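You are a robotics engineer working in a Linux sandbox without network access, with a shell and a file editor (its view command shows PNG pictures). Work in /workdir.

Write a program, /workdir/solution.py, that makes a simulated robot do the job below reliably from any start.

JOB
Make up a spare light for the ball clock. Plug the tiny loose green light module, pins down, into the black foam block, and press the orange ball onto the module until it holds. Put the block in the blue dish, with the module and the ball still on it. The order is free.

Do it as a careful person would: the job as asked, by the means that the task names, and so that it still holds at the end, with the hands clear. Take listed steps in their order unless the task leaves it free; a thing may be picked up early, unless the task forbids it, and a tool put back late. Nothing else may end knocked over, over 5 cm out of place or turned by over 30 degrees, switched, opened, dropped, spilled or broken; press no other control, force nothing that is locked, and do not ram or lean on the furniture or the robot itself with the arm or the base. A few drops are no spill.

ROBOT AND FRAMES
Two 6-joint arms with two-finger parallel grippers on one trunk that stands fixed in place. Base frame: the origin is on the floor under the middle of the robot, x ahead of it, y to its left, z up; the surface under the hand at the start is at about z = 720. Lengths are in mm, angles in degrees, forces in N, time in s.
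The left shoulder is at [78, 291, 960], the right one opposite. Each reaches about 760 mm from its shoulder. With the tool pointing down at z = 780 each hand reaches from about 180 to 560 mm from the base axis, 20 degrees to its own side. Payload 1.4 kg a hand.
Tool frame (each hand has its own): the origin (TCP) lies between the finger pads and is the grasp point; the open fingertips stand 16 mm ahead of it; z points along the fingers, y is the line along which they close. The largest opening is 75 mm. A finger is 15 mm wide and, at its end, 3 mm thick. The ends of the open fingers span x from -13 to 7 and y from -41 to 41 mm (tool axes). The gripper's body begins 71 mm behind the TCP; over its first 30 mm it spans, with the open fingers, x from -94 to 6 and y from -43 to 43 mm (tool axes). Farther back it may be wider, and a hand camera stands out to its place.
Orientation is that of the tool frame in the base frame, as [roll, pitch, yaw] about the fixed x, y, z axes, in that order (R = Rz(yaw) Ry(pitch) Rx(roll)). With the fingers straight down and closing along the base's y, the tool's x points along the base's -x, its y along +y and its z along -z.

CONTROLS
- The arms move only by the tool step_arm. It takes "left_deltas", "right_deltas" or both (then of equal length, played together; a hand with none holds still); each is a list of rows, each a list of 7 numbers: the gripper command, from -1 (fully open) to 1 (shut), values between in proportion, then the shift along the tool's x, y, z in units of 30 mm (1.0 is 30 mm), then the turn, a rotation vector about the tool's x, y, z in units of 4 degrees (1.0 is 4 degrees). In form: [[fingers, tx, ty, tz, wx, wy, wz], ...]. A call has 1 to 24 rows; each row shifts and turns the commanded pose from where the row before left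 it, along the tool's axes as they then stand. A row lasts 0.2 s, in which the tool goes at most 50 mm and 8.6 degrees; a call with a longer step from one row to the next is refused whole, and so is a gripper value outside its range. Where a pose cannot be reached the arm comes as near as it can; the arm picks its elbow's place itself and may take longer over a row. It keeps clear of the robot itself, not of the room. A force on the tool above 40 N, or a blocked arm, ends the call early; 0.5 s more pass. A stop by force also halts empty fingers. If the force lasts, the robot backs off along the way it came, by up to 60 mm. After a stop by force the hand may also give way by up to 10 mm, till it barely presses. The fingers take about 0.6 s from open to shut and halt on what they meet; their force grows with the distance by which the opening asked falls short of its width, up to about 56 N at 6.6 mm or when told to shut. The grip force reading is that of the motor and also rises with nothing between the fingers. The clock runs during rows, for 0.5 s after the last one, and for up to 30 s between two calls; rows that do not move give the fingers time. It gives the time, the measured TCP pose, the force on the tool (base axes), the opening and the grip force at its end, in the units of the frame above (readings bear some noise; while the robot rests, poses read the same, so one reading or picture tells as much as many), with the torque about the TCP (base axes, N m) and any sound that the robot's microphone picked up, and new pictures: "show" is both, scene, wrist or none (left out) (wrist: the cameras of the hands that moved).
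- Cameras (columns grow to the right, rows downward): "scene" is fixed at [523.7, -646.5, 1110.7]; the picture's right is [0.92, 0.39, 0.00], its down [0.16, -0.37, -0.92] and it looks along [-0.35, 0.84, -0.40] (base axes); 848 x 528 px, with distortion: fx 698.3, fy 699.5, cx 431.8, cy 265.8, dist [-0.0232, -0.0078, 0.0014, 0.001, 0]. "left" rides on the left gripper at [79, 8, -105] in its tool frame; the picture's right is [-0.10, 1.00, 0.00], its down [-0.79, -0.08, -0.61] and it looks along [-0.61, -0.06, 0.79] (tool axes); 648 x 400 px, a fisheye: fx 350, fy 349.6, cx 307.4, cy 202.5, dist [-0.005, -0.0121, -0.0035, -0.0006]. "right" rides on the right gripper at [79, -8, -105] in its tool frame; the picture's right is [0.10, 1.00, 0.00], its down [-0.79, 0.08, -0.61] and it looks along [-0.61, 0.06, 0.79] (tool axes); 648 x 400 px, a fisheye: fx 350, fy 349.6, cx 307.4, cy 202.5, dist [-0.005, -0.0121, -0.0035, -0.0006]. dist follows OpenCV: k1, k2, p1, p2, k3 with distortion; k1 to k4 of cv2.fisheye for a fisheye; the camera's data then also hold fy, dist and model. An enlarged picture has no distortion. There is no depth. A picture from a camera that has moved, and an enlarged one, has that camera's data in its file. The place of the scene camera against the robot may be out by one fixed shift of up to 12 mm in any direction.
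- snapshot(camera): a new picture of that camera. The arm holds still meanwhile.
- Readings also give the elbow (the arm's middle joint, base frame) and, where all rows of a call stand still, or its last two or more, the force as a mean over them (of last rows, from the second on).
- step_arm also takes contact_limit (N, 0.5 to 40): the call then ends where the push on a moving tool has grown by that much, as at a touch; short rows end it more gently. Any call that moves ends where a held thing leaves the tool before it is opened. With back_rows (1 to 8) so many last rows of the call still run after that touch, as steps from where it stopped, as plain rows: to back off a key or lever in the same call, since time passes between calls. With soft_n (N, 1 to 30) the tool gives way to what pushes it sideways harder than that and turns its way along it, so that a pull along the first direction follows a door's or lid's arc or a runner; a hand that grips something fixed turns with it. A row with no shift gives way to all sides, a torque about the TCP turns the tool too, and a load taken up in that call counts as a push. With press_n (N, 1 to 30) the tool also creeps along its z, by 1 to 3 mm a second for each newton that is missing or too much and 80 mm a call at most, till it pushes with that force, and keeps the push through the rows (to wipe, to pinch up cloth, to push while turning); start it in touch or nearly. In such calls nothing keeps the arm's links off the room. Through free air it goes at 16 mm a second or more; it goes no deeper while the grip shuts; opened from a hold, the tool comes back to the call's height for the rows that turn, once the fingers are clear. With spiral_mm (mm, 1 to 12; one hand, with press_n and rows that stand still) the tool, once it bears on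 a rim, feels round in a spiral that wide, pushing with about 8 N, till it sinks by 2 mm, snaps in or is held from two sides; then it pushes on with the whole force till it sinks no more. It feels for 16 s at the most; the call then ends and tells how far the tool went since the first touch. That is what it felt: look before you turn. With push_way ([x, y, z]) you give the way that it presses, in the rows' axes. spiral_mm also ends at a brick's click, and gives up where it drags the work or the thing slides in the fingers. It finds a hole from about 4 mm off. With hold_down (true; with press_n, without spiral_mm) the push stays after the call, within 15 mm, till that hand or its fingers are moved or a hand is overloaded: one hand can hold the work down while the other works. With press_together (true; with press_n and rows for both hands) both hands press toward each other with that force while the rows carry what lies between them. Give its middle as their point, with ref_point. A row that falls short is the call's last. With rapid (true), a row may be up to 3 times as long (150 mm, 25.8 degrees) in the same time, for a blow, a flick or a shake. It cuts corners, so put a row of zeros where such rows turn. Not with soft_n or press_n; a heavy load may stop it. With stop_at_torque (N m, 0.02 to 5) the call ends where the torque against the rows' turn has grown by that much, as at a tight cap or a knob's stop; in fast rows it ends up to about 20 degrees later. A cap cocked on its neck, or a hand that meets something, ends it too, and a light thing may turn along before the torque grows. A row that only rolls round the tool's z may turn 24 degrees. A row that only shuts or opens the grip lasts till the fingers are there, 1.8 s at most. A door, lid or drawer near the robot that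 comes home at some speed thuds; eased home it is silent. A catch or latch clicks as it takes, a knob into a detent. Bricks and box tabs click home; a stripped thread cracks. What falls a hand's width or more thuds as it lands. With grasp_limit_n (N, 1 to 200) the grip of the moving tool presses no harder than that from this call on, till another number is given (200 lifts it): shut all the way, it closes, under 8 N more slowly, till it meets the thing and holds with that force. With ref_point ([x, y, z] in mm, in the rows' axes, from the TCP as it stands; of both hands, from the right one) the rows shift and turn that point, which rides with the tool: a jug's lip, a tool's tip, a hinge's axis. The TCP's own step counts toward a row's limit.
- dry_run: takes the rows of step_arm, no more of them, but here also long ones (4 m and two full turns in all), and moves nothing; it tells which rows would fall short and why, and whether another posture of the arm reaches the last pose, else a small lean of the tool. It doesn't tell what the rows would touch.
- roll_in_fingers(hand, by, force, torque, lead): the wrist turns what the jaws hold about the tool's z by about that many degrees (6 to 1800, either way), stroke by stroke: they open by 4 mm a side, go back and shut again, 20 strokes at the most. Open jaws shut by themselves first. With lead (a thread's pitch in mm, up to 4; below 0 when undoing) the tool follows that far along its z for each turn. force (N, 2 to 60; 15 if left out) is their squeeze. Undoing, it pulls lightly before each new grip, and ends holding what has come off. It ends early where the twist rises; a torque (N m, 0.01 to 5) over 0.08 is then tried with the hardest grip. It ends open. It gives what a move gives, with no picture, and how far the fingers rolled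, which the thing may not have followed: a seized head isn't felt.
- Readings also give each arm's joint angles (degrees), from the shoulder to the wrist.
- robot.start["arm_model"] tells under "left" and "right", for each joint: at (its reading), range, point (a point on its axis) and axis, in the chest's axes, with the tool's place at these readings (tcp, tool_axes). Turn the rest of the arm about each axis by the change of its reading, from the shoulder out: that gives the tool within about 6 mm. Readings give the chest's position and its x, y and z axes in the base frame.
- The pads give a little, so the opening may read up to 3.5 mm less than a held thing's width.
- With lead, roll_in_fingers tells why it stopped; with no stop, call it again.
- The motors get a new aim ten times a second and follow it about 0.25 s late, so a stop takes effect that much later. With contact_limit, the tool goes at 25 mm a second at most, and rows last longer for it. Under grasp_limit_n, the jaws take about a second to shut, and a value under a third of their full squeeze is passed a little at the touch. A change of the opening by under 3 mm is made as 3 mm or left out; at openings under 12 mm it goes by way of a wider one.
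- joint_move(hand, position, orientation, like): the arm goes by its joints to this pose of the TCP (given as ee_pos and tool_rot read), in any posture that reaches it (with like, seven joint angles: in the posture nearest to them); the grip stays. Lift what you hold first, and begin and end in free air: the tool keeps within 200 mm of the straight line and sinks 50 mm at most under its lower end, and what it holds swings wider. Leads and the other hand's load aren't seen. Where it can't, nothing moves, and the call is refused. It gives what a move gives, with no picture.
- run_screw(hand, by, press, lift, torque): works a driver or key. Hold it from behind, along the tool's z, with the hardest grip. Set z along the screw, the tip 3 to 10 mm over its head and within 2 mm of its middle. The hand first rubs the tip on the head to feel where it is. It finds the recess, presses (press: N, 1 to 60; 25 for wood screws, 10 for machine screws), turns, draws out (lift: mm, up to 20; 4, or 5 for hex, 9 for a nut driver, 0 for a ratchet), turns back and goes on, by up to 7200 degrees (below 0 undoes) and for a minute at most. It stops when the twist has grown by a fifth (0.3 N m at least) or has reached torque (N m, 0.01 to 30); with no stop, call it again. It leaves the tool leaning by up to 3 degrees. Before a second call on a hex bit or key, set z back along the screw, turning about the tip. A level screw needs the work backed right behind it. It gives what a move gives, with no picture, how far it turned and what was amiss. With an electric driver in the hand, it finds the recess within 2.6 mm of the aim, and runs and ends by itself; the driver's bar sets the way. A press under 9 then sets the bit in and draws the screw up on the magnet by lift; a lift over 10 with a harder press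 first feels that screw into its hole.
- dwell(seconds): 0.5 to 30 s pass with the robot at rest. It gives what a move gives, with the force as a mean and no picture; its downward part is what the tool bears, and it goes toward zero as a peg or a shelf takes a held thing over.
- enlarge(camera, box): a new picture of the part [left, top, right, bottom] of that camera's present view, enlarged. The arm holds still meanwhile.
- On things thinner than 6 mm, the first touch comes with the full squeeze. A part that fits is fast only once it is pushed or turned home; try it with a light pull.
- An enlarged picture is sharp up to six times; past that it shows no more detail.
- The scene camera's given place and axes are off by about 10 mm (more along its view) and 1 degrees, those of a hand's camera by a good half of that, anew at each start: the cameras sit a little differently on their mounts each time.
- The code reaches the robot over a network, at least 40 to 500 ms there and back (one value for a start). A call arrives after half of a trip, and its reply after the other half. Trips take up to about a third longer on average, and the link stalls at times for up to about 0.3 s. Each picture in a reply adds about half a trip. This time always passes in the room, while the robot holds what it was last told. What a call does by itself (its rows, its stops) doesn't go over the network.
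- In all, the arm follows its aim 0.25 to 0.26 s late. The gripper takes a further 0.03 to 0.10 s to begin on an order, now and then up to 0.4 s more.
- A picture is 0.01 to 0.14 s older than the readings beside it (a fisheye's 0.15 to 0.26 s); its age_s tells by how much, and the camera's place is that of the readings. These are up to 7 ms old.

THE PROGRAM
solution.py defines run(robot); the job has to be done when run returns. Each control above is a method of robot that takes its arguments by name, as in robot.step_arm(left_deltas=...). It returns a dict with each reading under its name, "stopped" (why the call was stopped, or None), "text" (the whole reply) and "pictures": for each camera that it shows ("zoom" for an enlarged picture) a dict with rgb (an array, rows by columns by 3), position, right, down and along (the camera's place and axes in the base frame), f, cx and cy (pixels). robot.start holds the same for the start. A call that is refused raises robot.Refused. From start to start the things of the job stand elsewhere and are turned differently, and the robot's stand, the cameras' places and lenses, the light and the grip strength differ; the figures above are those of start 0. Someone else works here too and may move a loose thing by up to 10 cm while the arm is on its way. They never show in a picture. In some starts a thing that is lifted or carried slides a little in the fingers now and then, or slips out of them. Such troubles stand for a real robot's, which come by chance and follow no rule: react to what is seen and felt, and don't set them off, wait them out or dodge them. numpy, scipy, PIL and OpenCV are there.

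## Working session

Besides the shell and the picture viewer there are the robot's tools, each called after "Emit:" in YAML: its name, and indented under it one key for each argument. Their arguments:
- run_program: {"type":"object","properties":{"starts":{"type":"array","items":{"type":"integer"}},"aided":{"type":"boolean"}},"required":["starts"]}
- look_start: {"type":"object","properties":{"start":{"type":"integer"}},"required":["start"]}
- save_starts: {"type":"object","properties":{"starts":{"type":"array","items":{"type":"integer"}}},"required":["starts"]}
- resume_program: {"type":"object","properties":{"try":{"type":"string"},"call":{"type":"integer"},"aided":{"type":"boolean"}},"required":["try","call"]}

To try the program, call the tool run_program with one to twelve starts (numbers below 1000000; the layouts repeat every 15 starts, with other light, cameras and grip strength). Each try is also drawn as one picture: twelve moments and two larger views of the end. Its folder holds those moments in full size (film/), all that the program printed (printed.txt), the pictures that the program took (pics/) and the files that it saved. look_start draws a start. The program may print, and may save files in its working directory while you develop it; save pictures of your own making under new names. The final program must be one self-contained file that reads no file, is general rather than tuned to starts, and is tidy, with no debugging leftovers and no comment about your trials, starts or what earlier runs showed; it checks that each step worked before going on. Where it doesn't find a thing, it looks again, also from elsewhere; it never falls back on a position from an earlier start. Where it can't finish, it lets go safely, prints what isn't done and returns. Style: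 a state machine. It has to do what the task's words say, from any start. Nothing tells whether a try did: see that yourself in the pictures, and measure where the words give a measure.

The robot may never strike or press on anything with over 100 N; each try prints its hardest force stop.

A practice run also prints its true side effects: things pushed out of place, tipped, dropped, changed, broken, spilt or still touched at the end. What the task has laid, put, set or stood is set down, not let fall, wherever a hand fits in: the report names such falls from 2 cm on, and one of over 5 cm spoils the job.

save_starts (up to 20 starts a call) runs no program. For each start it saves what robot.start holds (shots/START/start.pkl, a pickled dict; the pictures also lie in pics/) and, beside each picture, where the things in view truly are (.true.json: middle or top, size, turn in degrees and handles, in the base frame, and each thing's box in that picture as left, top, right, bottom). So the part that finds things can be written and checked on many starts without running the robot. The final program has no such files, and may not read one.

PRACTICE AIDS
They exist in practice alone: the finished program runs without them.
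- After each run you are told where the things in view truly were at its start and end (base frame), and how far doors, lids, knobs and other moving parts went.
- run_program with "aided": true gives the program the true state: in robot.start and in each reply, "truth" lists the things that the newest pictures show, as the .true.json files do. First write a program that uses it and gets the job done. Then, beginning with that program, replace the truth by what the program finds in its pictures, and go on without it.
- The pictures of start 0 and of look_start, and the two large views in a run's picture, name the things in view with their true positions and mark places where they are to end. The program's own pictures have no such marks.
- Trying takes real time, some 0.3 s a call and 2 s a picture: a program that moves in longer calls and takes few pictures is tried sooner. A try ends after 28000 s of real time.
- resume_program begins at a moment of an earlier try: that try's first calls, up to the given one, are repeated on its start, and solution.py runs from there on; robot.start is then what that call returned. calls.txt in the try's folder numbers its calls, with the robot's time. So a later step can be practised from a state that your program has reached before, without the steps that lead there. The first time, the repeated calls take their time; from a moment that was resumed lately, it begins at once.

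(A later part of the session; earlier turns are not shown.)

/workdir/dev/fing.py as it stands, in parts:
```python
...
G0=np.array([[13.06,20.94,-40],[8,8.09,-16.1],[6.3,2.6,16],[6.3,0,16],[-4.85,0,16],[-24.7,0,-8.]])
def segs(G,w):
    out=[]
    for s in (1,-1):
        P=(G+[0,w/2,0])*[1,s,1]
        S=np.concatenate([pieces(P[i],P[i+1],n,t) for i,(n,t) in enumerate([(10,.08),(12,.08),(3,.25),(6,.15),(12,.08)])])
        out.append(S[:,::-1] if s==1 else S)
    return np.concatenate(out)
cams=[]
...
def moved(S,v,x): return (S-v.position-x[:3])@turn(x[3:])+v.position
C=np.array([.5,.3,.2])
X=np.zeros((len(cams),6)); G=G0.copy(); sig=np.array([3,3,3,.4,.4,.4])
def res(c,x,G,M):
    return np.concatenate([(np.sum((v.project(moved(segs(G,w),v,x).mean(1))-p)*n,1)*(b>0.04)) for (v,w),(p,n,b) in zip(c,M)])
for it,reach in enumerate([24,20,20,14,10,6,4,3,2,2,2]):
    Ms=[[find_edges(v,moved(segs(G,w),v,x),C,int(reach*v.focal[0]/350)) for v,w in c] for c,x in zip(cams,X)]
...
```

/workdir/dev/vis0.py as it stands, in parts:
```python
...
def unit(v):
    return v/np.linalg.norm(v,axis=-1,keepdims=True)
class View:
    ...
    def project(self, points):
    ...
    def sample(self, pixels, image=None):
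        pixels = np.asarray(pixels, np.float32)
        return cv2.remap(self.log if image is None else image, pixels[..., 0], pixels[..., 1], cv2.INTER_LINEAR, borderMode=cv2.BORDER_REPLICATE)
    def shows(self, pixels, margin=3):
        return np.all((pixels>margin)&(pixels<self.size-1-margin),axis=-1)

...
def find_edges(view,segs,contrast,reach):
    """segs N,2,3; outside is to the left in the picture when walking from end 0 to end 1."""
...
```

View /workdir/dev/a.png

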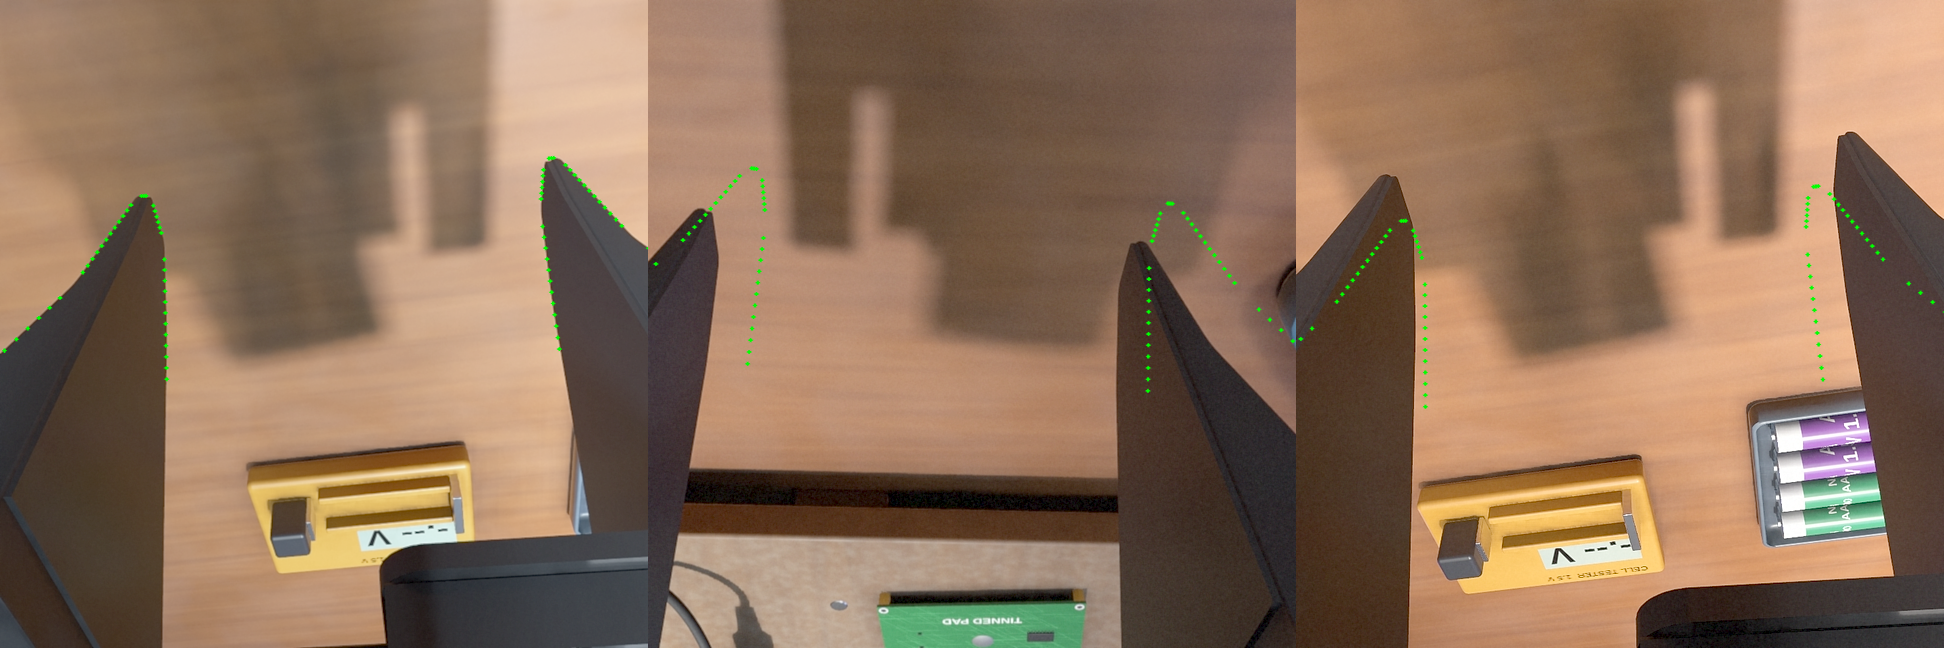

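```bash
cd /workdir; python3 - <<'EOF'
s=open('dev/fing.py').read()
s=s.replace("def res(c,x,G,M):","""def grid(v,w):
    S=segs(G0,w)[::2]; e=v.project(S); n=unit((e[:,1]-e[:,0])[:,::-1]*[1,-1])*v.focal[0]/350*3.5
    g=np.stack(np.meshgrid(np.arange(-15,15.1,1.25),np.arange(-15,15.1,1.25),np.arange(-12,12.1,3)),-1).reshape(-1,3)@v.axes.T
    uv=v.project(S.mean(1)[None]-g[:,None])
    sc=np.clip((v.sample(uv+n)-v.sample(uv-n))@C,-.3,.3).mean(1)
    return g[np.argmax(sc)]
for j,c in enumerate(cams): X[j,:3]=grid(*c[0])
def res(c,x,G,M):""").replace("[24,20,20,14,10,6,4,3,2,2,2]","[6,6,4,3,2,2,2,2]").replace("sig=np.array([3,3,3,.4,.4,.4])","sig=np.array([4,4,4,.5,.5,.5])")
open('dev/fing.py','w').write(s)
EOF
python3 dev/fing.py | tail -n +8 | head -n -5
```

```text
2 [0.08 0.13 0.2  0.27]
2 [0.08 0.13 0.2  0.28]
2 [0.08 0.13 0.18 0.28]
2 [0.08 0.12 0.19 0.3 ]
[[  7.19  18.71 -40.  ]
 [  6.94   7.08 -11.75]
 [  6.4    2.56  16.05]
 [  6.3    0.    16.  ]
 [ -4.8    0.    16.  ]
 [-24.61   0.    -8.  ]]
mean R [ 0.37 -0.48  0.35 -0.05  0.02  0.01] L [-1.1  -0.43  3.2   0.11  0.06 -0.05] std [4.6  3.33 5.15 0.26 0.26 0.21]
[ 1.37  3.33  7.   11.85 14.41]
0 [ 3.49  1.38  0.25  0.33 -0.32  0.54] [ 2.81  0.07  0.51 -0.04  0.   -0.05] 0.17 0.08
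0 [-2.74 -3.84 -3.51 -0.13 -0.17  0.45] [-2.88 -3.88 -2.96 -0.03  0.04  0.1 ] 0.17 0.15
11 [ 0.52  8.77  8.37 -0.42  0.    0.28] [ 0.11  8.11  8.8  -0.73  0.09  0.15] 0.15 0.09
11 [-0.27 -1.5   6.78  0.89  0.14  0.34] [-0.67 -2.43  7.6   0.87  0.17 -0.3 ] 0.15 0.15
17 [-8.25  1.54  8.19  0.28 -0.19  0.34] [-9.03  0.8   9.23  0.04  0.03 -0.18] 0.28 0.11
17 [-13.13  -0.66   7.4   -0.11  -0.49   0.18] [-11.42   1.21   2.59  -0.2   -0.43   0.16] 0.12 0.08
4 [ 1.3  -3.26 -1.52  0.5   0.15  0.14] [ 1.35 -3.72 -1.75  0.26  0.18  0.09] 0.15 0.12
4 [-5.61  2.03  2.93  0.24  0.55  0.01] [-5.12  1.67  3.79  0.32  0.28 -0.25] 0.22 0.15
8 [ 7.12  0.02 -2.15  0.14 -0.65  0.35] [ 6.02 -0.94 -2.27 -0.1  -0.28  0.04] 0.17 0.15
8 [-1.26  1.23  0.16 -0.24 -0.2  -0.43] [-1.78  2.6   1.14  0.09 -0.12 -0.11] 0.21 0.15
```

```bash
cd /workdir; cat >> dev/fing.py <<'EOF'
print('single')
def single(v,w):
    x=np.r_[grid(v,w),0,0,0]
    for reach in (6,4,3,2):
        M=[find_edges(v,moved(segs(G,w),v,x),C,int(reach*v.focal[0]/350))]
        x=least_squares(lambda x:np.r_[res([(v,w)],x,G,M)/(reach/4),x/sig/2],x,loss='cauchy').x
    return (moved(np.array([0,0,16.]),v,x)-v.position)@v.axes, np.mean(M[0][2]>.04).round(2)
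for k,s in enumerate([0,11,17,4,8]):
    for j in (0,1): print(s,j,*[single(*c) for c in cams[2*k+j]+cams[10+2*s+j]],cams[2*k+j][1][1])
print({(tuple(c[0][0].focal),tuple(c[0][0].middle)) for c in cams[10:]})
EOF
python3 dev/fing.py | sed -n '/single/,$p' | sed 's/np.float64//g; s/array//g' | cut -c1-250
```

```text
single
0 0 (([  0.03,  -8.09, 145.58]), (0.84)) (([  0.03,  -8.15, 145.51]), (1.0)) (([ -0.17,  -7.86, 145.12]), (0.97)) 38.1
0 1 (([  3.3 , -15.43, 144.35]), (0.84)) (([  3.29, -15.49, 144.37]), (1.0)) (([  3.12, -15.18, 143.75]), (0.98)) 38.1
11 0 (([ -9.19,  -6.24, 136.53]), (0.78)) (([ -9.19,  -6.32, 136.67]), (0.95)) (([ -9.35,  -6.04, 136.12]), (0.98)) 38.1
11 1 (([  4.16,  -5.76, 138.05]), (0.81)) (([  4.12,  -5.9 , 138.2 ]), (0.99)) (([  3.94,  -5.61, 137.57]), (0.99)) 38.1
17 0 (([ -0.  , -11.97, 131.22]), (0.77)) (([ -0.02, -12.01, 131.04]), (1.0)) (([ -0.11, -11.88, 130.81]), (0.92)) 38.1
17 1 (([ -0.27, -17.78, 129.44]), (0.77)) (([ -0.29, -17.83, 129.39]), (0.98)) (([ -0.4 , -17.67, 129.24]), (0.97)) 38.1
4 0 (([  3.91, -10.19, 146.35]), (0.84)) (([  3.89, -10.18, 145.84]), (1.0)) (([  3.71, -10.01, 145.8 ]), (0.95)) 38.0
4 1 (([ -1.59, -10.87, 138.56]), (0.8)) (([ -1.58, -10.86, 138.3 ]), (1.0)) (([ -1.77, -10.77, 138.1 ]), (0.98)) 38.0
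8 0 (([  0.03,  -8.68, 149.79]), (0.86)) (([  0.02,  -8.65, 149.05]), (1.0)) (([ -0.25,  -8.47, 149.22]), (0.95)) 38.0
8 1 (([ -2.46, -11.24, 142.9 ]), (0.83)) (([ -2.46, -11.23, 142.36]), (1.0)) (([ -2.64, -11.12, 142.37]), (0.95)) 38.0
{(((350.0), (349.6)), ((307.4), (202.5)))}
```

```bash
cd /workdir; cat > dev/col.py <<'EOF'
import sys; sys.path.insert(0,'/workdir/dev')
from vis0 import *
import pickle,json
tiles=[]
for s,c in [(4,'right'),(4,'left'),(0,'scene'),(13,'left'),(22,'right'),(27,'right'),(31,'left'),(35,'right')]:
    r=pickle.load(open(f'/workdir/shots/{s}/start.pkl','rb')); v=View(r['pictures'][c])
    Y,X=np.meshgrid(np.arange(-400,400,2.),np.arange(150,720,2.))
    uv=v.project(np.stack([X,Y,X*0+724],-1)); L=v.sample(uv); ok=v.shows(uv)
    F=np.stack([L[...,0]-L[...,1],L[...,2]-L[...,1],L.mean(-1)],-1)
    m=np.median(F[ok&(X>220)&(X<450)],0); print(s,c,m.round(2))
    F=(F-m)*ok[...,None]
    rgb=(np.exp(L)-10).clip(0,255).astype('u1')[...,::-1]*ok[...,None].astype('u1')
    cm=lambda a:cv2.applyColorMap((128+a*200).clip(0,255).astype('u1'),cv2.COLORMAP_TURBO)
    tiles.append(np.vstack([rgb,cm(F[...,0]),cm(F[...,1])]))
cv2.imwrite('/workdir/dev/a.png',cv2.resize(np.vstack([np.hstack(tiles[:4]),np.hstack(tiles[4:])]),None,fx=.9,fy=.9,interpolation=cv2.INTER_AREA))
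ms=[]
for s in range(40):
    r=pickle.load(open(f'/workdir/shots/{s}/start.pkl','rb'))
    for c in r['pictures']:
        v=View(r['pictures'][c]); uv=v.project(np.stack([X,Y,X*0+724],-1)); L=v.sample(uv); ok=v.shows(uv)
        F=np.stack([L[...,0]-L[...,1],L[...,2]-L[...,1],L.mean(-1)],-1)
        ms.append((*np.median(F[ok&(X>220)&(X<450)],0).round(2).tolist(),s,c))
ms=[tuple(round(x,2) if isinstance(x,float) else x for x in m) for m in ms]
print(sorted(ms)[:6],sorted(ms)[-2:]); print(sorted(ms,key=lambda m:m[2])[:3])
EOF
python3 dev/col.py
```

```text
4 right [ 0.1  -0.07  4.64]
4 left [ 0.41 -0.24  4.45]
0 scene [ 0.41 -0.25  4.79]
13 left [ 0.53 -0.34  4.45]
22 right [ 0.39 -0.27  4.68]
27 right [ 0.38 -0.21  4.52]
31 left [ 0.43 -0.33  4.72]
35 right [ 0.41 -0.25  4.51]
[(0.1, -0.07, 4.64, 4, 'right'), (0.31, -0.23, 4.55, 0, 'left'), (0.33, -0.24, 4.7, 4, 'scene'), (0.35, -0.27, 4.55, 7, 'left'), (0.36, -0.25, 4.54, 15, 'left'), (0.37, -0.26, 4.6, 7, 'scene')] [(0.53, -0.34, 4.45, 13, 'left'), (0.54, -0.38, 4.36, 38, 'scene')]
[(0.44, -0.29, 4.21, 32, 'left'), (0.4, -0.27, 4.22, 2, 'left'), (0.42, -0.28, 4.29, 37, 'right')]
```

View /workdir/dev/a.png

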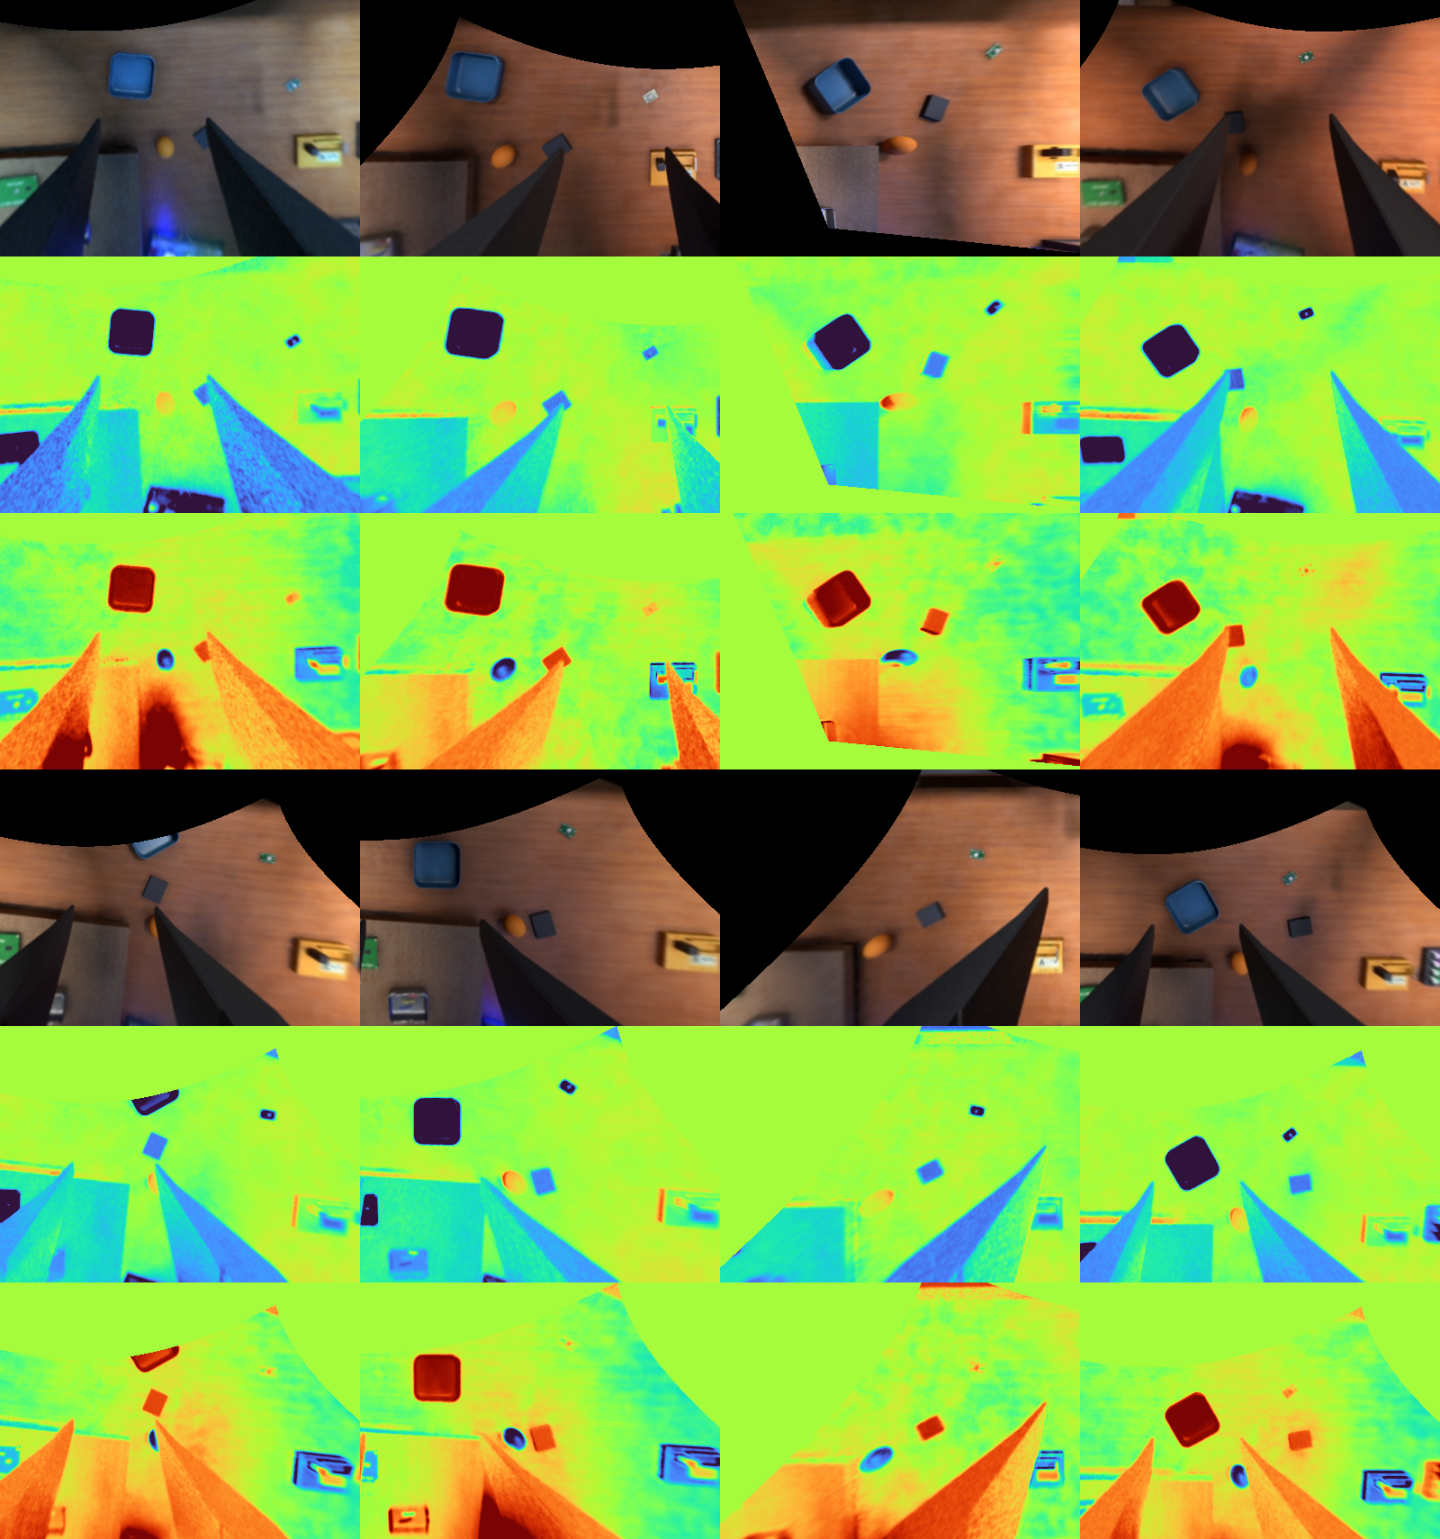

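```bash
cd /workdir; cat > src/a_head.py <<'EOF'
"""Make up a spare clock light: module into the foam block, ball onto the module, block into the dish.

The joint readings are some millimetres and degrees off, so each fine move is steered by the hand
camera: it is calibrated on the fingertips, and the known outline of each part is fitted to its
pictures. Lengths are in mm, angles in degrees, forces in N.
"""
from dataclasses import dataclass
from typing import Callable

import cv2
import numpy as np
from scipy.optimize import least_squares
from scipy.spatial.transform import Rotation

UP = np.array([0.0, 0.0, 1.0])
BENCH_Z = 720.0
BENCH_X, BENCH_Y = (150, 700), (-420, 420)

FOAM_SIZE = np.array([50.0, 40.0, 8.0])
BOARD_SIZE = np.array([30.5, 20.3, 4.0])
RING_PLACE, RING_RADIUS, RING_HOLE = (12.4, 7.4), 2.0, 1.1
COLLAR_RADIUS, COLLAR_HEIGHT = 4.0, 2.3
BALL_RADIUS = 20.0
DISH_SIZE = np.array([95.0, 95.0, 22.0])

FULL_OPENING = 75.0
TIP = np.array([0.0, 0.0, 16.0])
# A finger's outline as its hand camera sees it: tool axes, with y counted from the pad.
FINGER = np.array([[7.2, 18.7, -40.0], [6.9, 7.1, -11.8], [6.4, 2.6, 16.0],
                   [6.3, 0.0, 16.0], [-4.8, 0.0, 16.0], [-24.6, 0.0, -8.0]])


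# ---------------------------------------------------------------- geometry

def length(vector):
    return float(np.linalg.norm(vector))


def unit(vectors):
    return vectors / (np.linalg.norm(vectors, axis=-1, keepdims=True) + 1e-12)


def turn(rotation_vector):
    return Rotation.from_rotvec(rotation_vector, degrees=True).as_matrix()


def turn_vector(matrix):
    return Rotation.from_matrix(matrix).as_rotvec(degrees=True)


def turn_onto(start, end):
    """The shortest turn that takes one direction onto another."""
    axis = np.cross(start, end)
    return turn(unit(axis) * np.degrees(np.arctan2(length(axis), np.dot(start, end))))


def wrap(angle, period=360.0):
    return (angle + period / 2) % period - period / 2


def bearing(vector):
    return float(np.degrees(np.arctan2(vector[1], vector[0])))


def ramp(values, zero, one):
    return np.clip((values - zero) / (one - zero), 0, 1)


def lattice(*spans):
    """All points of a grid about zero; each span is (half width, step)."""
    lines = [np.arange(-half, half + 1e-6, step) for half, step in spans]
    return np.stack(np.meshgrid(*lines), -1).reshape(-1, len(spans))


class Pose:
    """A place and its axes (columns). Called on points, it takes them out of its own frame."""

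    def __init__(self, at, axes=None):
        self.at = np.array(at, float)
        self.axes = np.eye(3) if axes is None else axes

    def __call__(self, points):
        return np.asarray(points, float) @ self.axes.T + self.at

    def __matmul__(self, other):
        return Pose(self(other.at), self.axes @ other.axes)

    def inverse(self):
        return Pose(-self.at @ self.axes, self.axes.T)

    def moved(self, shift, rotation_vector=(0, 0, 0)):
        return Pose(self.at + shift, turn(rotation_vector) @ self.axes)

    @property
    def yaw(self):
        return bearing(self.axes[:, 0])

    @property
    def tilt(self):
        return float(np.degrees(np.arccos(np.clip(self.axes[2, 2], -1, 1))))


EOF
cat > src/b_vision.py <<'EOF'
# ---------------------------------------------------------------- outlines
# An outline is an array of short segments that run clockwise round a thing as the camera sees it.

def line(start, end, count, trim=0.1):
    share = np.linspace(trim, 1 - trim, count + 1)[:, None]
    points = np.asarray(start) * (1 - share) + np.asarray(end) * share
    return np.stack([points[:-1], points[1:]], 1)


def circle(middle, radius, count, facing=UP):
    angle = np.linspace(0, -2 * np.pi, count + 1)
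    points = radius / np.cos(np.pi / count) * np.column_stack([np.cos(angle), np.sin(angle), 0 * angle])
    points = points @ turn_onto(UP, facing).T + middle
    return np.stack([points[:-1], points[1:]], 1)


def box_outline(size, eye, trim=0.08):
    """A box with its origin in the middle of its top."""
    corners = np.array([[1, 1, 0], [1, -1, 0], [-1, -1, 0], [-1, 1, 0], [1, 1, 0]]) * size / 2
    sides = []
    for start, end in zip(corners[:-1], corners[1:]):
        drop = size[2] * UP if np.dot(eye - start, start + end) > 0 else 0
        sides.append(line(start - drop, end - drop, 14, trim))
    return np.concatenate(sides)


def foam_outline(eye):
    return box_outline(FOAM_SIZE, eye)


def board_outline(eye):
    return box_outline(BOARD_SIZE * [1, 1, 0], eye)


def dish_outline(eye):
    return box_outline(DISH_SIZE * [1, 1, 0.8], eye, 0.2)


def marks_outline(eye):
    """The module's white marks: four rings round its holes and the far side of the lamp's collar."""
    parts = []
    for signs in ((1, 1), (1, -1), (-1, -1), (-1, 1)):
        middle = np.append(np.multiply(signs, RING_PLACE), 0)
        parts += [circle(middle, RING_RADIUS, 16), circle(middle, RING_HOLE, 8)[:, ::-1]]
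    collar = circle(COLLAR_HEIGHT * UP, COLLAR_RADIUS, 32)
    return np.concatenate(parts + [collar[collar[:, 0, :2] @ eye[:2] < 0]])


def ball_outline(eye, radius=BALL_RADIUS):
    share = (radius / length(eye)) ** 2
    return circle(eye * share, radius * np.sqrt(1 - share), 72, unit(eye))


def fingers_outline(opening):
    parts = []
    for side in (1, -1):
        corners = ((FINGER + [0, opening / 2, 0]) * [1, side, 1])[::-side]
        for start, end in zip(corners[:-1], corners[1:]):
            parts.append(line(start, end, 2 + int(length(end - start) / 3), 0.12))
    return np.concatenate(parts)


@dataclass(frozen=True)
class Thing:
    name: str
    height: float        # of its origin over what it lies on
    radius: float
    symmetry: float      # the turn after which it looks the same
    likeness: Callable   # 0 to 1, from redness, blueness and brightness against the bench's
    outline: Callable
    sharp_outline: Callable
    contrast: tuple      # weights of log red, green and blue that are high inside the sharp outline


def foam_likeness(red, blue, bright):
    return ramp(red, -0.15, -0.3) * ramp(red, -0.85, -0.7) * ramp(blue, 0.1, 0.25) * ramp(bright, 0.4, 0.1)


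def module_likeness(red, blue, bright):
    green_or_white = np.maximum(ramp(red + blue, -0.15, -0.3), ramp(bright, -0.1, 0.2))
    return ramp(red, -0.18, -0.33) * ramp(blue, 0.6, 0.45) * green_or_white


def ball_likeness(red, blue, bright):
    return ramp(red - blue, 0.15, 0.35) * ramp(red, -0.1, 0.05)


def dish_likeness(red, blue, bright):
    return ramp(red, -0.2, -0.45) * ramp(blue, 0.2, 0.45)


FOAM = Thing("foam block", FOAM_SIZE[2], 32, 180, foam_likeness, foam_outline, foam_outline, (-1, 0, 0.5))
MODULE = Thing("light module", BOARD_SIZE[2], 19, 180, module_likeness, board_outline, marks_outline, (0.5, 0, 0.5))
BALL = Thing("ball", BALL_RADIUS, 22, 10, ball_likeness, ball_outline, ball_outline, (1, 0, -1))
DISH = Thing("dish", DISH_SIZE[2], 62, 90, dish_likeness, dish_outline, dish_outline, (-1, 0, 0.7))


# ---------------------------------------------------------------- vision

class View:
    """One picture with its camera's model and pose."""

    def __init__(self, picture, pose=None):
        self.rgb = np.asarray(picture["rgb"])
        self.log = np.log(cv2.GaussianBlur(self.rgb.astype(np.float32), (0, 0), 0.8) + 10)
        self.pose = pose or Pose(picture["position"],
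                                 np.column_stack([picture[axis] for axis in ("right", "down", "along")]))
        self.focal = np.array([picture["f"], picture.get("fy", picture["f"])])
        self.middle = np.array([picture["cx"], picture["cy"]])
        self.fisheye, self.dist = picture.get("model") == "fisheye", picture.get("dist")
        self.clear = np.ones(self.rgb.shape[:2], np.float32)

    def project(self, points):
        local = (np.asarray(points, float) - self.pose.at) @ self.pose.axes
        xy = local[..., :2] / np.maximum(local[..., 2:], 1.0)
        square = np.sum(xy * xy, axis=-1, keepdims=True) + 1e-12
        if self.fisheye:
            angle = np.arctan(np.sqrt(square))
            xy = xy / np.sqrt(square) * angle * np.polyval([*self.dist[::-1], 1], angle ** 2)
        elif self.dist is not None:
            xy = xy * np.polyval([self.dist[4], self.dist[1], self.dist[0], 1], np.minimum(square, 1.5))
        return xy * self.focal + self.middle

    def scale_at(self, point):
        return self.focal[0] / length(point - self.pose.at)

    def hide(self, points, margin=1.5):
        """Rule out the part of the picture that this polygon covers."""
        corners = [self.project(points).round().astype(np.int32)]
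        cv2.fillPoly(self.clear, corners, 0)
        cv2.polylines(self.clear, corners, True, 0, 1 + int(2 * margin * self.scale_at(points.mean(0))))

    def shows(self, pixels):
        return sample(self.clear, pixels, cv2.BORDER_CONSTANT) > 0.99

    def shade(self, contrast):
        return self.log @ np.float32(contrast)

    def tints(self):
        """Redness, blueness and brightness of each pixel against the bench's own."""
        tints = self.log @ np.float32([[1, 0, 1 / 3], [-1, -1, 1 / 3], [0, 1, 1 / 3]])
        points = bench_grid(0, 10)
        pixels = self.project(points)
        bench = sample(tints, pixels)[self.shows(pixels)]
        bench = bench[bench[:, 0] >= np.percentile(bench[:, 0], 30)]
        return np.moveaxis(tints - np.median(bench, 0), -1, 0)


def sample(image, pixels, border=cv2.BORDER_REPLICATE):
    grid = np.float32(pixels if pixels.ndim == 3 else pixels[None])
    values = cv2.remap(image, grid, None, cv2.INTER_LINEAR, borderMode=border)
    return values if pixels.ndim == 3 else values[0]


def bench_grid(height, step):
    y, x = np.meshgrid(np.arange(*BENCH_Y, step), np.arange(*BENCH_X, step))
    return np.stack([x, y, np.full(x.shape, BENCH_Z + height)], -1)


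def outward(ends):
    return unit((ends[:, 1] - ends[:, 0])[:, ::-1] * [1, -1])


def search(view, image, outline, guess, shifts, yaws, gap, cap=1.0):
    """Try an outline at many poses; gives the one where the image falls most from inside to outside."""
    best = (guess, -np.inf)
    for yaw in yaws:
        pose = guess.moved(0, yaw * UP)
        segments = pose(outline(pose.inverse()(view.pose.at))[::2])
        step = outward(view.project(segments)) * max(1.5, gap * view.scale_at(pose.at))
        pixels = view.project(segments.mean(1) + shifts[:, None])
        fall = np.clip(sample(image, pixels - step) - sample(image, pixels + step), -cap, cap) / cap
        shown = view.shows(pixels)
        scores = (fall * shown).sum(1) / np.maximum(shown.sum(1), 0.8 * len(segments))
        if scores.max() > best[1]:
            best = (pose.moved(shifts[scores.argmax()]), float(scores.max()))
    return best


def find_edges(view, image, segments, reach):
    """For each segment, the steepest fall of the image within so many pixels across it."""
    ends = view.project(segments)
    middle, normal = ends.mean(1), outward(ends)
    steps = np.arange(-reach - 1.5, reach + 1.6, 0.5)
    across = middle[:, None] + steps[:, None] * normal[:, None]
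    along = (ends[:, 1] - ends[:, 0])[:, None]
    profile = np.mean([sample(image, across + share * along) for share in np.linspace(-0.4, 0.4, 7)], 0)
    fall, steps = profile[:, :-4] - profile[:, 4:], steps[2:-2]
    peak = 1 + np.argmax((fall * (1 - 0.3 * (steps / reach) ** 2))[:, 1:-1], 1)
    before, top, after = (fall[np.arange(len(peak)), peak + k] for k in (-1, 0, 1))
    offset = steps[peak] + np.clip(0.25 * (after - before) / np.maximum(2 * top - before - after, 1e-6), -1, 1)
    shown = view.shows(middle)
    return middle + offset[:, None] * normal, normal, shown, shown & (top > 0.04)


def fit(view, image, outline, guess, slack, reaches):
    """Pull an outline onto the image's edges; `slack` is the guess's doubt in shift and turn.

    Gives the pose and the share of the outline that lies on an edge."""
    change, scale = np.zeros(6), view.scale_at(guess.at)
    for reach in reaches:
        pose = guess.moved(change[:3], change[3:])
        segments = outline(pose.inverse()(view.pose.at))
        reach = max(2.0, reach * scale)
        edges, normal, shown, found = find_edges(view, image, pose(segments), reach)

        def misses(x):
            return np.sum((view.project(guess.moved(x[:3], x[3:])(segments.mean(1))) - edges) * normal, 1)

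        def residuals(x):
            miss = misses(x)[found] / (reach / 5)
            return np.append(np.sign(miss) * np.sqrt(np.log1p(miss ** 2)), 2 * x / slack)

        change = least_squares(residuals, change, x_scale=slack, diff_step=None, max_nfev=25).x
    on_edge = found & (np.abs(misses(change)) < max(1.0, 0.2 * scale))
    return guess.moved(change[:3], change[3:]), on_edge.sum() / max(shown.sum(), 0.7 * len(shown))


def spot(view, thing, near=None, within=150.0, base=0.0):
    """Find a thing in a wide picture by its colour and outline; gives a rough pose and a score."""
    likeness = np.float32(thing.likeness(*view.tints()))
    points = bench_grid(base + thing.height, 2)
    pixels = view.project(points)
    plan = sample(likeness, pixels) * view.shows(pixels)
    blob = cv2.GaussianBlur(plan, (0, 0), thing.radius / 5) - cv2.GaussianBlur(plan, (0, 0), thing.radius / 2)
    peaks = (blob > 0.12) & (blob == cv2.dilate(blob, np.ones((15, 15))))
    if near is not None:
        peaks &= np.linalg.norm(points[..., :2] - near[:2], axis=-1) < within
    step = thing.radius / 16
    shifts, yaws = lattice((6 * step, step), (6 * step, step), (0, 1)), np.arange(0, thing.symmetry, 10)
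    best = (None, 0.0)
    for point in points[peaks][np.argsort(-blob[peaks])[:4]]:
        pose, _ = search(view, likeness, thing.outline, Pose(point), shifts, yaws, 2.5 * step)
        pose, _ = fit(view, likeness, thing.outline, pose, np.array([9, 9, 3, 0.01, 0.01, 9]), (3 * step, step))
        _, score = search(view, likeness, thing.outline, pose, np.zeros((1, 3)), [0], 2.5 * step)
        if score > max(best[1], 0.55):
            best = (pose, score)
    return best


def measure(view, thing, guess, tilt_slack=5.0, outline=None):
    """Fit a thing's sharp outline in an enlarged picture; gives its pose, or None."""
    image, outline = view.shade(thing.contrast), outline or thing.sharp_outline
    reaches = (2.5, 1.0, 0.4)
    if thing is MODULE:
        ray = unit(guess.at - view.pose.at)
        shifts = lattice((3.2, 0.4), (3.2, 0.4), (12, 4)) @ turn_onto(UP, -ray).T
        guess, _ = search(view, image, outline, guess, shifts, np.arange(-9, 10, 3), 0.45, 0.5)
        reaches = (0.7, 0.5, 0.3, 0.2)
    pose, support = fit(view, image, outline, guess, np.array([9, 9, 9, tilt_slack, tilt_slack, 9]), reaches)
    DEBUG(view, thing, outline, pose, support)
    return pose if support > 0.6 else None


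EOF
cat > dev/t_coarse.py <<'EOF'
import sys,pickle,json,time
exec(open('/workdir/src/a_head.py').read()+open('/workdir/src/b_vision.py').read())
def DEBUG(*a): pass
def toolpose(r,h): return Pose(r[h+'_ee_pos'],Rotation.from_euler('xyz',r[h+'_tool_rot'],degrees=True).as_matrix())
def hide_fingers(v,tool,w):
    for side in (1,-1):
        v.hide(tool((np.vstack([[8,30,-65],FINGER,[-60,0,-33],[-60,30,-70]])+[0,w/2,0])*[1,side,1]))
def calib(r,h,pic):
    v=View(pic); tool=toolpose(r,h); w=r[h+'_width']; im=v.shade((-.5,-.3,-.2)); o=lambda e:fingers_outline(w)
    p,s=search(v,im,o,tool,lattice((20,1.25),(20,1.25),(20,4))@v.pose.axes.T,[0],1.4,.3)
    p,s=fit(v,im,o,p,np.array([5,5,5,1,1,1]),(2.5,1.5,.8,.5))
    return p.inverse()@v.pose,s
NAMES={FOAM:'black foam block',MODULE:'light module from the foam block',BALL:'ping pong ball',DISH:'blue dish'}
if __name__=='__main__':
  t0=time.time()
  for s in range(int(sys.argv[1]),int(sys.argv[2])):
    r=pickle.load(open(f'/workdir/shots/{s}/start.pkl','rb')); T={}
    for c in r['pictures']:
        for o in json.load(open(f'/workdir/shots/{s}/pics/000_{c}.true.json'))['things']:
            if o['centre'][0]<700: T.setdefault(o['name'],o)
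    out=f'{s:2d}'
    for c in ('scene','left','right'):
        if c=='scene': v=View(r['pictures'][c]); out+=' |'
        else:
            eye,sup=calib(r,c,r['pictures'][c]); v=View(r['pictures'][c],toolpose(r,c)@eye); hide_fingers(v,toolpose(r,c),75); out+=f' |{sup:.1f}'
        for th,n in NAMES.items():
            p,sc=spot(v,th)
            e=length(p.at[:2]-T[n]['centre'][:2]) if p else 0
            out+='     -' if p is None else f" {e:2.0f}{'!' if e>45 else '/'}{min(99,sc*100):2.0f}"
    print(out,flush=True)
  print(time.time()-t0)
EOF
(OMP_NUM_THREADS=1 python3 dev/t_coarse.py 0 20 > dev/o1.txt & OMP_NUM_THREADS=1 python3 dev/t_coarse.py 20 40 > dev/o2.txt; wait); cat dev/o1.txt; grep '!' dev/o2.txt
```

```text
 0 | 16/72 15/96     - 19/97 |1.0 12/99  8/99     - 21/99 |1.0 30/99 31/98 17/94 16/99
 1 | 11/99 28/99 15/70  5/99 |1.0  6/99  8/99     - 11/99 |1.0 11/98  5/93 17/90 12/99
 2 | 13/99 23/99 16/68 18/99 |0.9 16/62 11/99 16/76 22/99 |0.9 10/99 11/99  8/99  8/58
 3 | 16/73 24/99 13/73 15/99 |1.0  8/80  5/99     -  6/67 |1.0 10/88  8/99 18/59  1/80
 4 | 40/99 32/93     - 49!99 |1.0 23/85 18/99 23/95 22/99 |1.0     - 32/94 20/98 11/99
 5 | 10/80 12/99 10/78  8/88 |1.0 24/91     - 39/77     - |0.9     - 24/99 27/99 21/98
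 6 | 20/99 26/99 17/65 14/99 |1.0 23/87 22/99     - 12/99 |1.0 14/88 31/98     - 13/94
 7 | 87!68 26/98 10/61 32/80 |1.0 41/99 26/99 42/87 32/99 |1.0  7/99 25/99  9/99  8/80
 8 | 31/99 16/98 26/65 31/99 |0.9 12/99  9/92 13/56 12/99 |0.9 40/88 53!80     - 24/99
 9 | 27/98 34/99 30/69 37/99 |0.9 17/71 12/99     - 19/96 |0.9 23/67 28/97 20/99  8/99
10 | 25/99 20/97 20/71 27/99 |0.9 26/99 13/99     - 13/99 |0.9     - 27/77 37/81 14/99
11 | 18/99 26/99 19/71 23/99 |1.0 26/99 21/99     - 41/99 |1.0 32/99 30/85 26/59 21/99
12 | 14/99 14/95 16/73 22/99 |0.9 46!85     - 50!61     - |0.9 30/99 30/94 15/99 11/99
13 | 37/99 58!90 30/69 43/80 |0.8     - 23/99 46!65 33/99 |0.9 24/89 23/99     - 19/99
14 | 11/81 18/99  7/78 10/84 |1.0 25/99 10/99     - 12/62 |1.0 46!99 29/93     - 18/62
15 |  5/99  7/97  2/72  0/99 |0.9 10/99 10/97     - 19/99 |1.0 32/99 34/99 19/99 18/99
16 | 30/99 45!76 14/70 23/99 |0.9  6/85  6/99  5/99 14/94 |0.9  1/99  2/99     -  6/67
17 |  9/99 19/99 10/67 15/99 |1.0 11/80 11/99     - 22/99 |0.9 12/99 13/99  7/99 487!59
18 | 180!79 20/98  9/67 22/83 |1.0 11/83  7/99     - 10/99 |0.9  9/99  5/97 13/99     -
19 | 18/98 38/99 20/68 11/99 |1.0 24/76 17/99 22/92 23/99 |0.9     - 27/97 15/99  9/99
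28.34367799758911
22 | 49!60 55!99 42/66 42/99 |1.0 42/99 27/99 41/66 32/99 |0.9 12/99 30/99     -     -
23 | 11/99 19/96     - 19/99 |1.0  7/99  3/99 12/83 11/99 |0.9 45!85 60!61 40/80 30/99
25 | 22/99 10/99 23/71 22/99 |1.0 25/99 10/99     - 11/99 |0.9     - 309!71 31/99 14/99
27 | 25/91 41/92 26/74 24/99 |0.9 222!61 329!74     -     - |1.0 30/99 29/91 16/97 13/99
28 | 45!73 76!96 42/67 49!98 |0.9 29/74 23/99     - 29/99 |1.0 26/76 27/94     - 21/99
29 | 30/96 23/95     - 23/90 |1.0 21/80 44/97 41/93     - |1.0 54!99 35/98     - 25/99
31 | 61!99 36/88 56!81 62!99 |1.0 11/77  9/99 13/96     - |0.9     -  6/99 15/99  9/99
32 | 17/99 31/99 19/63 17/99 |1.0 15/99 12/99 14/99 27/62 |0.9 12/99 13/99  9/99 486!63
36 | 21/99 19/94 18/79 13/98 |1.0 15/96 17/99 23/73     - |0.9 299!56 19/97 32/99 29/99
38 | 13/99  8/99  9/95 15/99 |1.0 11/99  8/96 12/56 11/99 |0.9 46!97 64!58     - 31/99
```

```bash
cd /workdir; cat > dev/t_fine.py <<'EOF'
import glob
exec(open('/workdir/dev/t_coarse.py').read().split("if __name__")[0])
np.set_printoptions(precision=2,suppress=True,linewidth=170)
tiles=[];last=[None]
def DEBUG(v,th,outline,pose,sup):
    im=cv2.cvtColor((255*(v.rgb/255.)**.7).astype('u1'),cv2.COLOR_RGB2BGR)
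    for p in v.project(pose(outline(pose.inverse()(v.pose.at))).mean(1)): cv2.circle(im,(int(p[0]*16),int(p[1]*16)),30,(255,0,255),-1,cv2.LINE_AA,4)
    tiles.append(cv2.resize(im,(324,324),interpolation=cv2.INTER_AREA)); last[0]=(pose,sup)
mods=[]
for f in sorted(glob.glob('/workdir/runs/004_*/log.pkl')):
    L=pickle.load(open(f,'rb')); eye={'right':calib(L[2],'right',L[2]['pictures']['zoom'])[0],'left':calib(L[5],'left',L[5]['pictures']['zoom'])[0]}
    for i,th,h in ((6,MODULE,'left'),(8,MODULE,'left'),(10,FOAM,'left'),(12,FOAM,'left'),(16,BALL,'right')):
        r=L[i]; tool=toolpose(r,h); T={o['name']:o for o in r['truth'][::-1] if o['centre'][0]<700}[NAMES[th]]
        v=View(r['pictures'][h],tool@eye[h]); hide_fingers(v,tool,75)
        p,sc=spot(v,th,np.array(T['centre']))
        z=View(L[i+1]['pictures']['zoom'],tool@eye[h]); hide_fingers(z,tool,75)
        t0=time.time(); measure(z,th,p); q,sup=last[0]
        print(f[-12:-8],th.name[:5],f'{sc:.2f} {sup:.2f}',q.at-p.at,'err',q.at-[*T['centre'][:2],720+th.height],'tilt',turn_vector(turn_onto(UP,q.axes[:,2]))[:2],'yaw',round(wrap(q.yaw-T['yaw'],180),1),round(time.time()-t0,2))
        if th is MODULE: mods.append((z,q))
pickle.dump([(z.__dict__|{'pose':(z.pose.at,z.pose.axes)},(q.at,q.axes)) for z,q in mods],open('/workdir/dev/mods.pkl','wb'))
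cv2.imwrite('/workdir/dev/a.png',np.vstack([np.hstack(tiles[i:i+5]) for i in range(0,15,5)]))
EOF
python3 dev/t_fine.py
```

```text
art0 light 1.00 0.86 [ 2.59 -1.34 -5.86] err [-0.98 -4.05 -2.89] tilt [-5.51 -3.68] yaw 2.4 0.1
art0 light 1.00 0.89 [ 2.09 -2.25 -4.53] err [-2.71 -5.15 -3.27] tilt [-3.15 -4.96] yaw 3.1 0.09
art0 foam  1.00 1.00 [-0.39  0.86  2.31] err [-2.51 -7.57 -1.45] tilt [-1.19 -0.28] yaw 2.9 0.02
art0 foam  1.00 1.00 [-0.59  0.46  1.98] err [-1.44 -5.92 -0.78] tilt [-0.98  0.32] yaw 3.2 0.02
art0 ball 0.96 0.88 [-3.02 -2.38  3.14] err [-0.84 12.68  7.23] tilt [0.15 0.44] yaw -89.5 0.03
rt11 light 0.97 1.00 [ 1.72 -0.27 -2.53] err [ 0.89 -7.43  1.98] tilt [ 2.66 -1.66] yaw 2.2 0.09
rt11 light 0.91 0.89 [ 2.12  2.   -3.3 ] err [ 2.94 -3.5  -2.94] tilt [ 2.5  -6.15] yaw 2.1 0.1
rt11 foam  1.00 1.00 [-0.19  0.36  0.1 ] err [  1.55 -13.97  -1.49] tilt [-2.1  -3.39] yaw 1.7 0.01
rt11 foam  1.00 1.00 [-0.5   0.28  0.68] err [  2.06 -10.3   -0.42] tilt [-2.68 -2.1 ] yaw 1.8 0.02
rt11 ball 0.94 0.92 [-2.19 -1.65  2.44] err [1.15 9.22 5.25] tilt [0.18 0.74] yaw -88.1 0.03
rt17 light 1.00 0.91 [ 2.08 -0.78 -4.69] err [-2.31 -4.69 -1.38] tilt [ 2.06 -6.34] yaw 4.9 0.1
rt17 light 0.98 0.87 [ 2.84 -0.64 -5.53] err [-0.73 -2.87 -3.63] tilt [ 0.46 -6.99] yaw 5.2 0.11
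rt17 foam  1.00 1.00 [0.12 0.63 1.69] err [-3.26 -6.68 -0.91] tilt [-0.94  1.81] yaw 3.9 0.02
rt17 foam  1.00 1.00 [0.51 0.5  1.27] err [-4.9  -2.84  0.17] tilt [-0.7 -0.5] yaw 4.0 0.01
rt17 ball 1.00 0.96 [-1.72 -1.08  2.26] err [-0.85  4.35  0.57] tilt [-0.13  0.83] yaw -86.4 0.03
art4 light 0.84 0.96 [ 2.18 -0.3  -4.14] err [-0.13 -4.67  0.  ] tilt [-6.94  0.6 ] yaw -2.0 0.09
art4 light 0.90 0.98 [ 2.44 -0.27 -3.2 ] err [-0.65 -6.25 -1.46] tilt [-5.3   1.48] yaw -1.2 0.09
art4 foam  1.00 0.50 [-1.11 -0.76 -1.09] err [  1.71 -12.39  -0.74] tilt [-2.11 -1.26] yaw -0.6 0.02
art4 foam  1.00 0.95 [0.27 0.37 0.36] err [-1.15 -8.64 -1.24] tilt [-2.1   0.51] yaw -0.8 0.02
art4 ball 1.00 0.99 [ 1.05  0.77 -0.2 ] err [ 1.85 -3.03 -5.29] tilt [0.32 0.78] yaw -88.7 0.03
art8 light 0.80 0.99 [ 0.54  0.05 -0.25] err [-1.83 -0.05  1.63] tilt [0.9  3.49] yaw -3.5 0.09
art8 light 0.94 0.90 [-0.39 -3.36 -4.69] err [ 1.58 -4.97 -2.6 ] tilt [-3.11 -0.31] yaw -3.2 0.1
art8 foam  1.00 1.00 [-0.56  0.64  1.2 ] err [-0.41 -4.48 -2.21] tilt [1.31 0.41] yaw -2.7 0.02
art8 foam  1.00 1.00 [-0.28  0.59  1.69] err [ 0.16 -6.07 -1.64] tilt [0.75 0.04] yaw -2.8 0.02
art8 ball 0.98 0.87 [-3.45 -2.85  3.23] err [ 0.63 17.58 13.56] tilt [-0.83  1.68] yaw -87.7 0.03
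```

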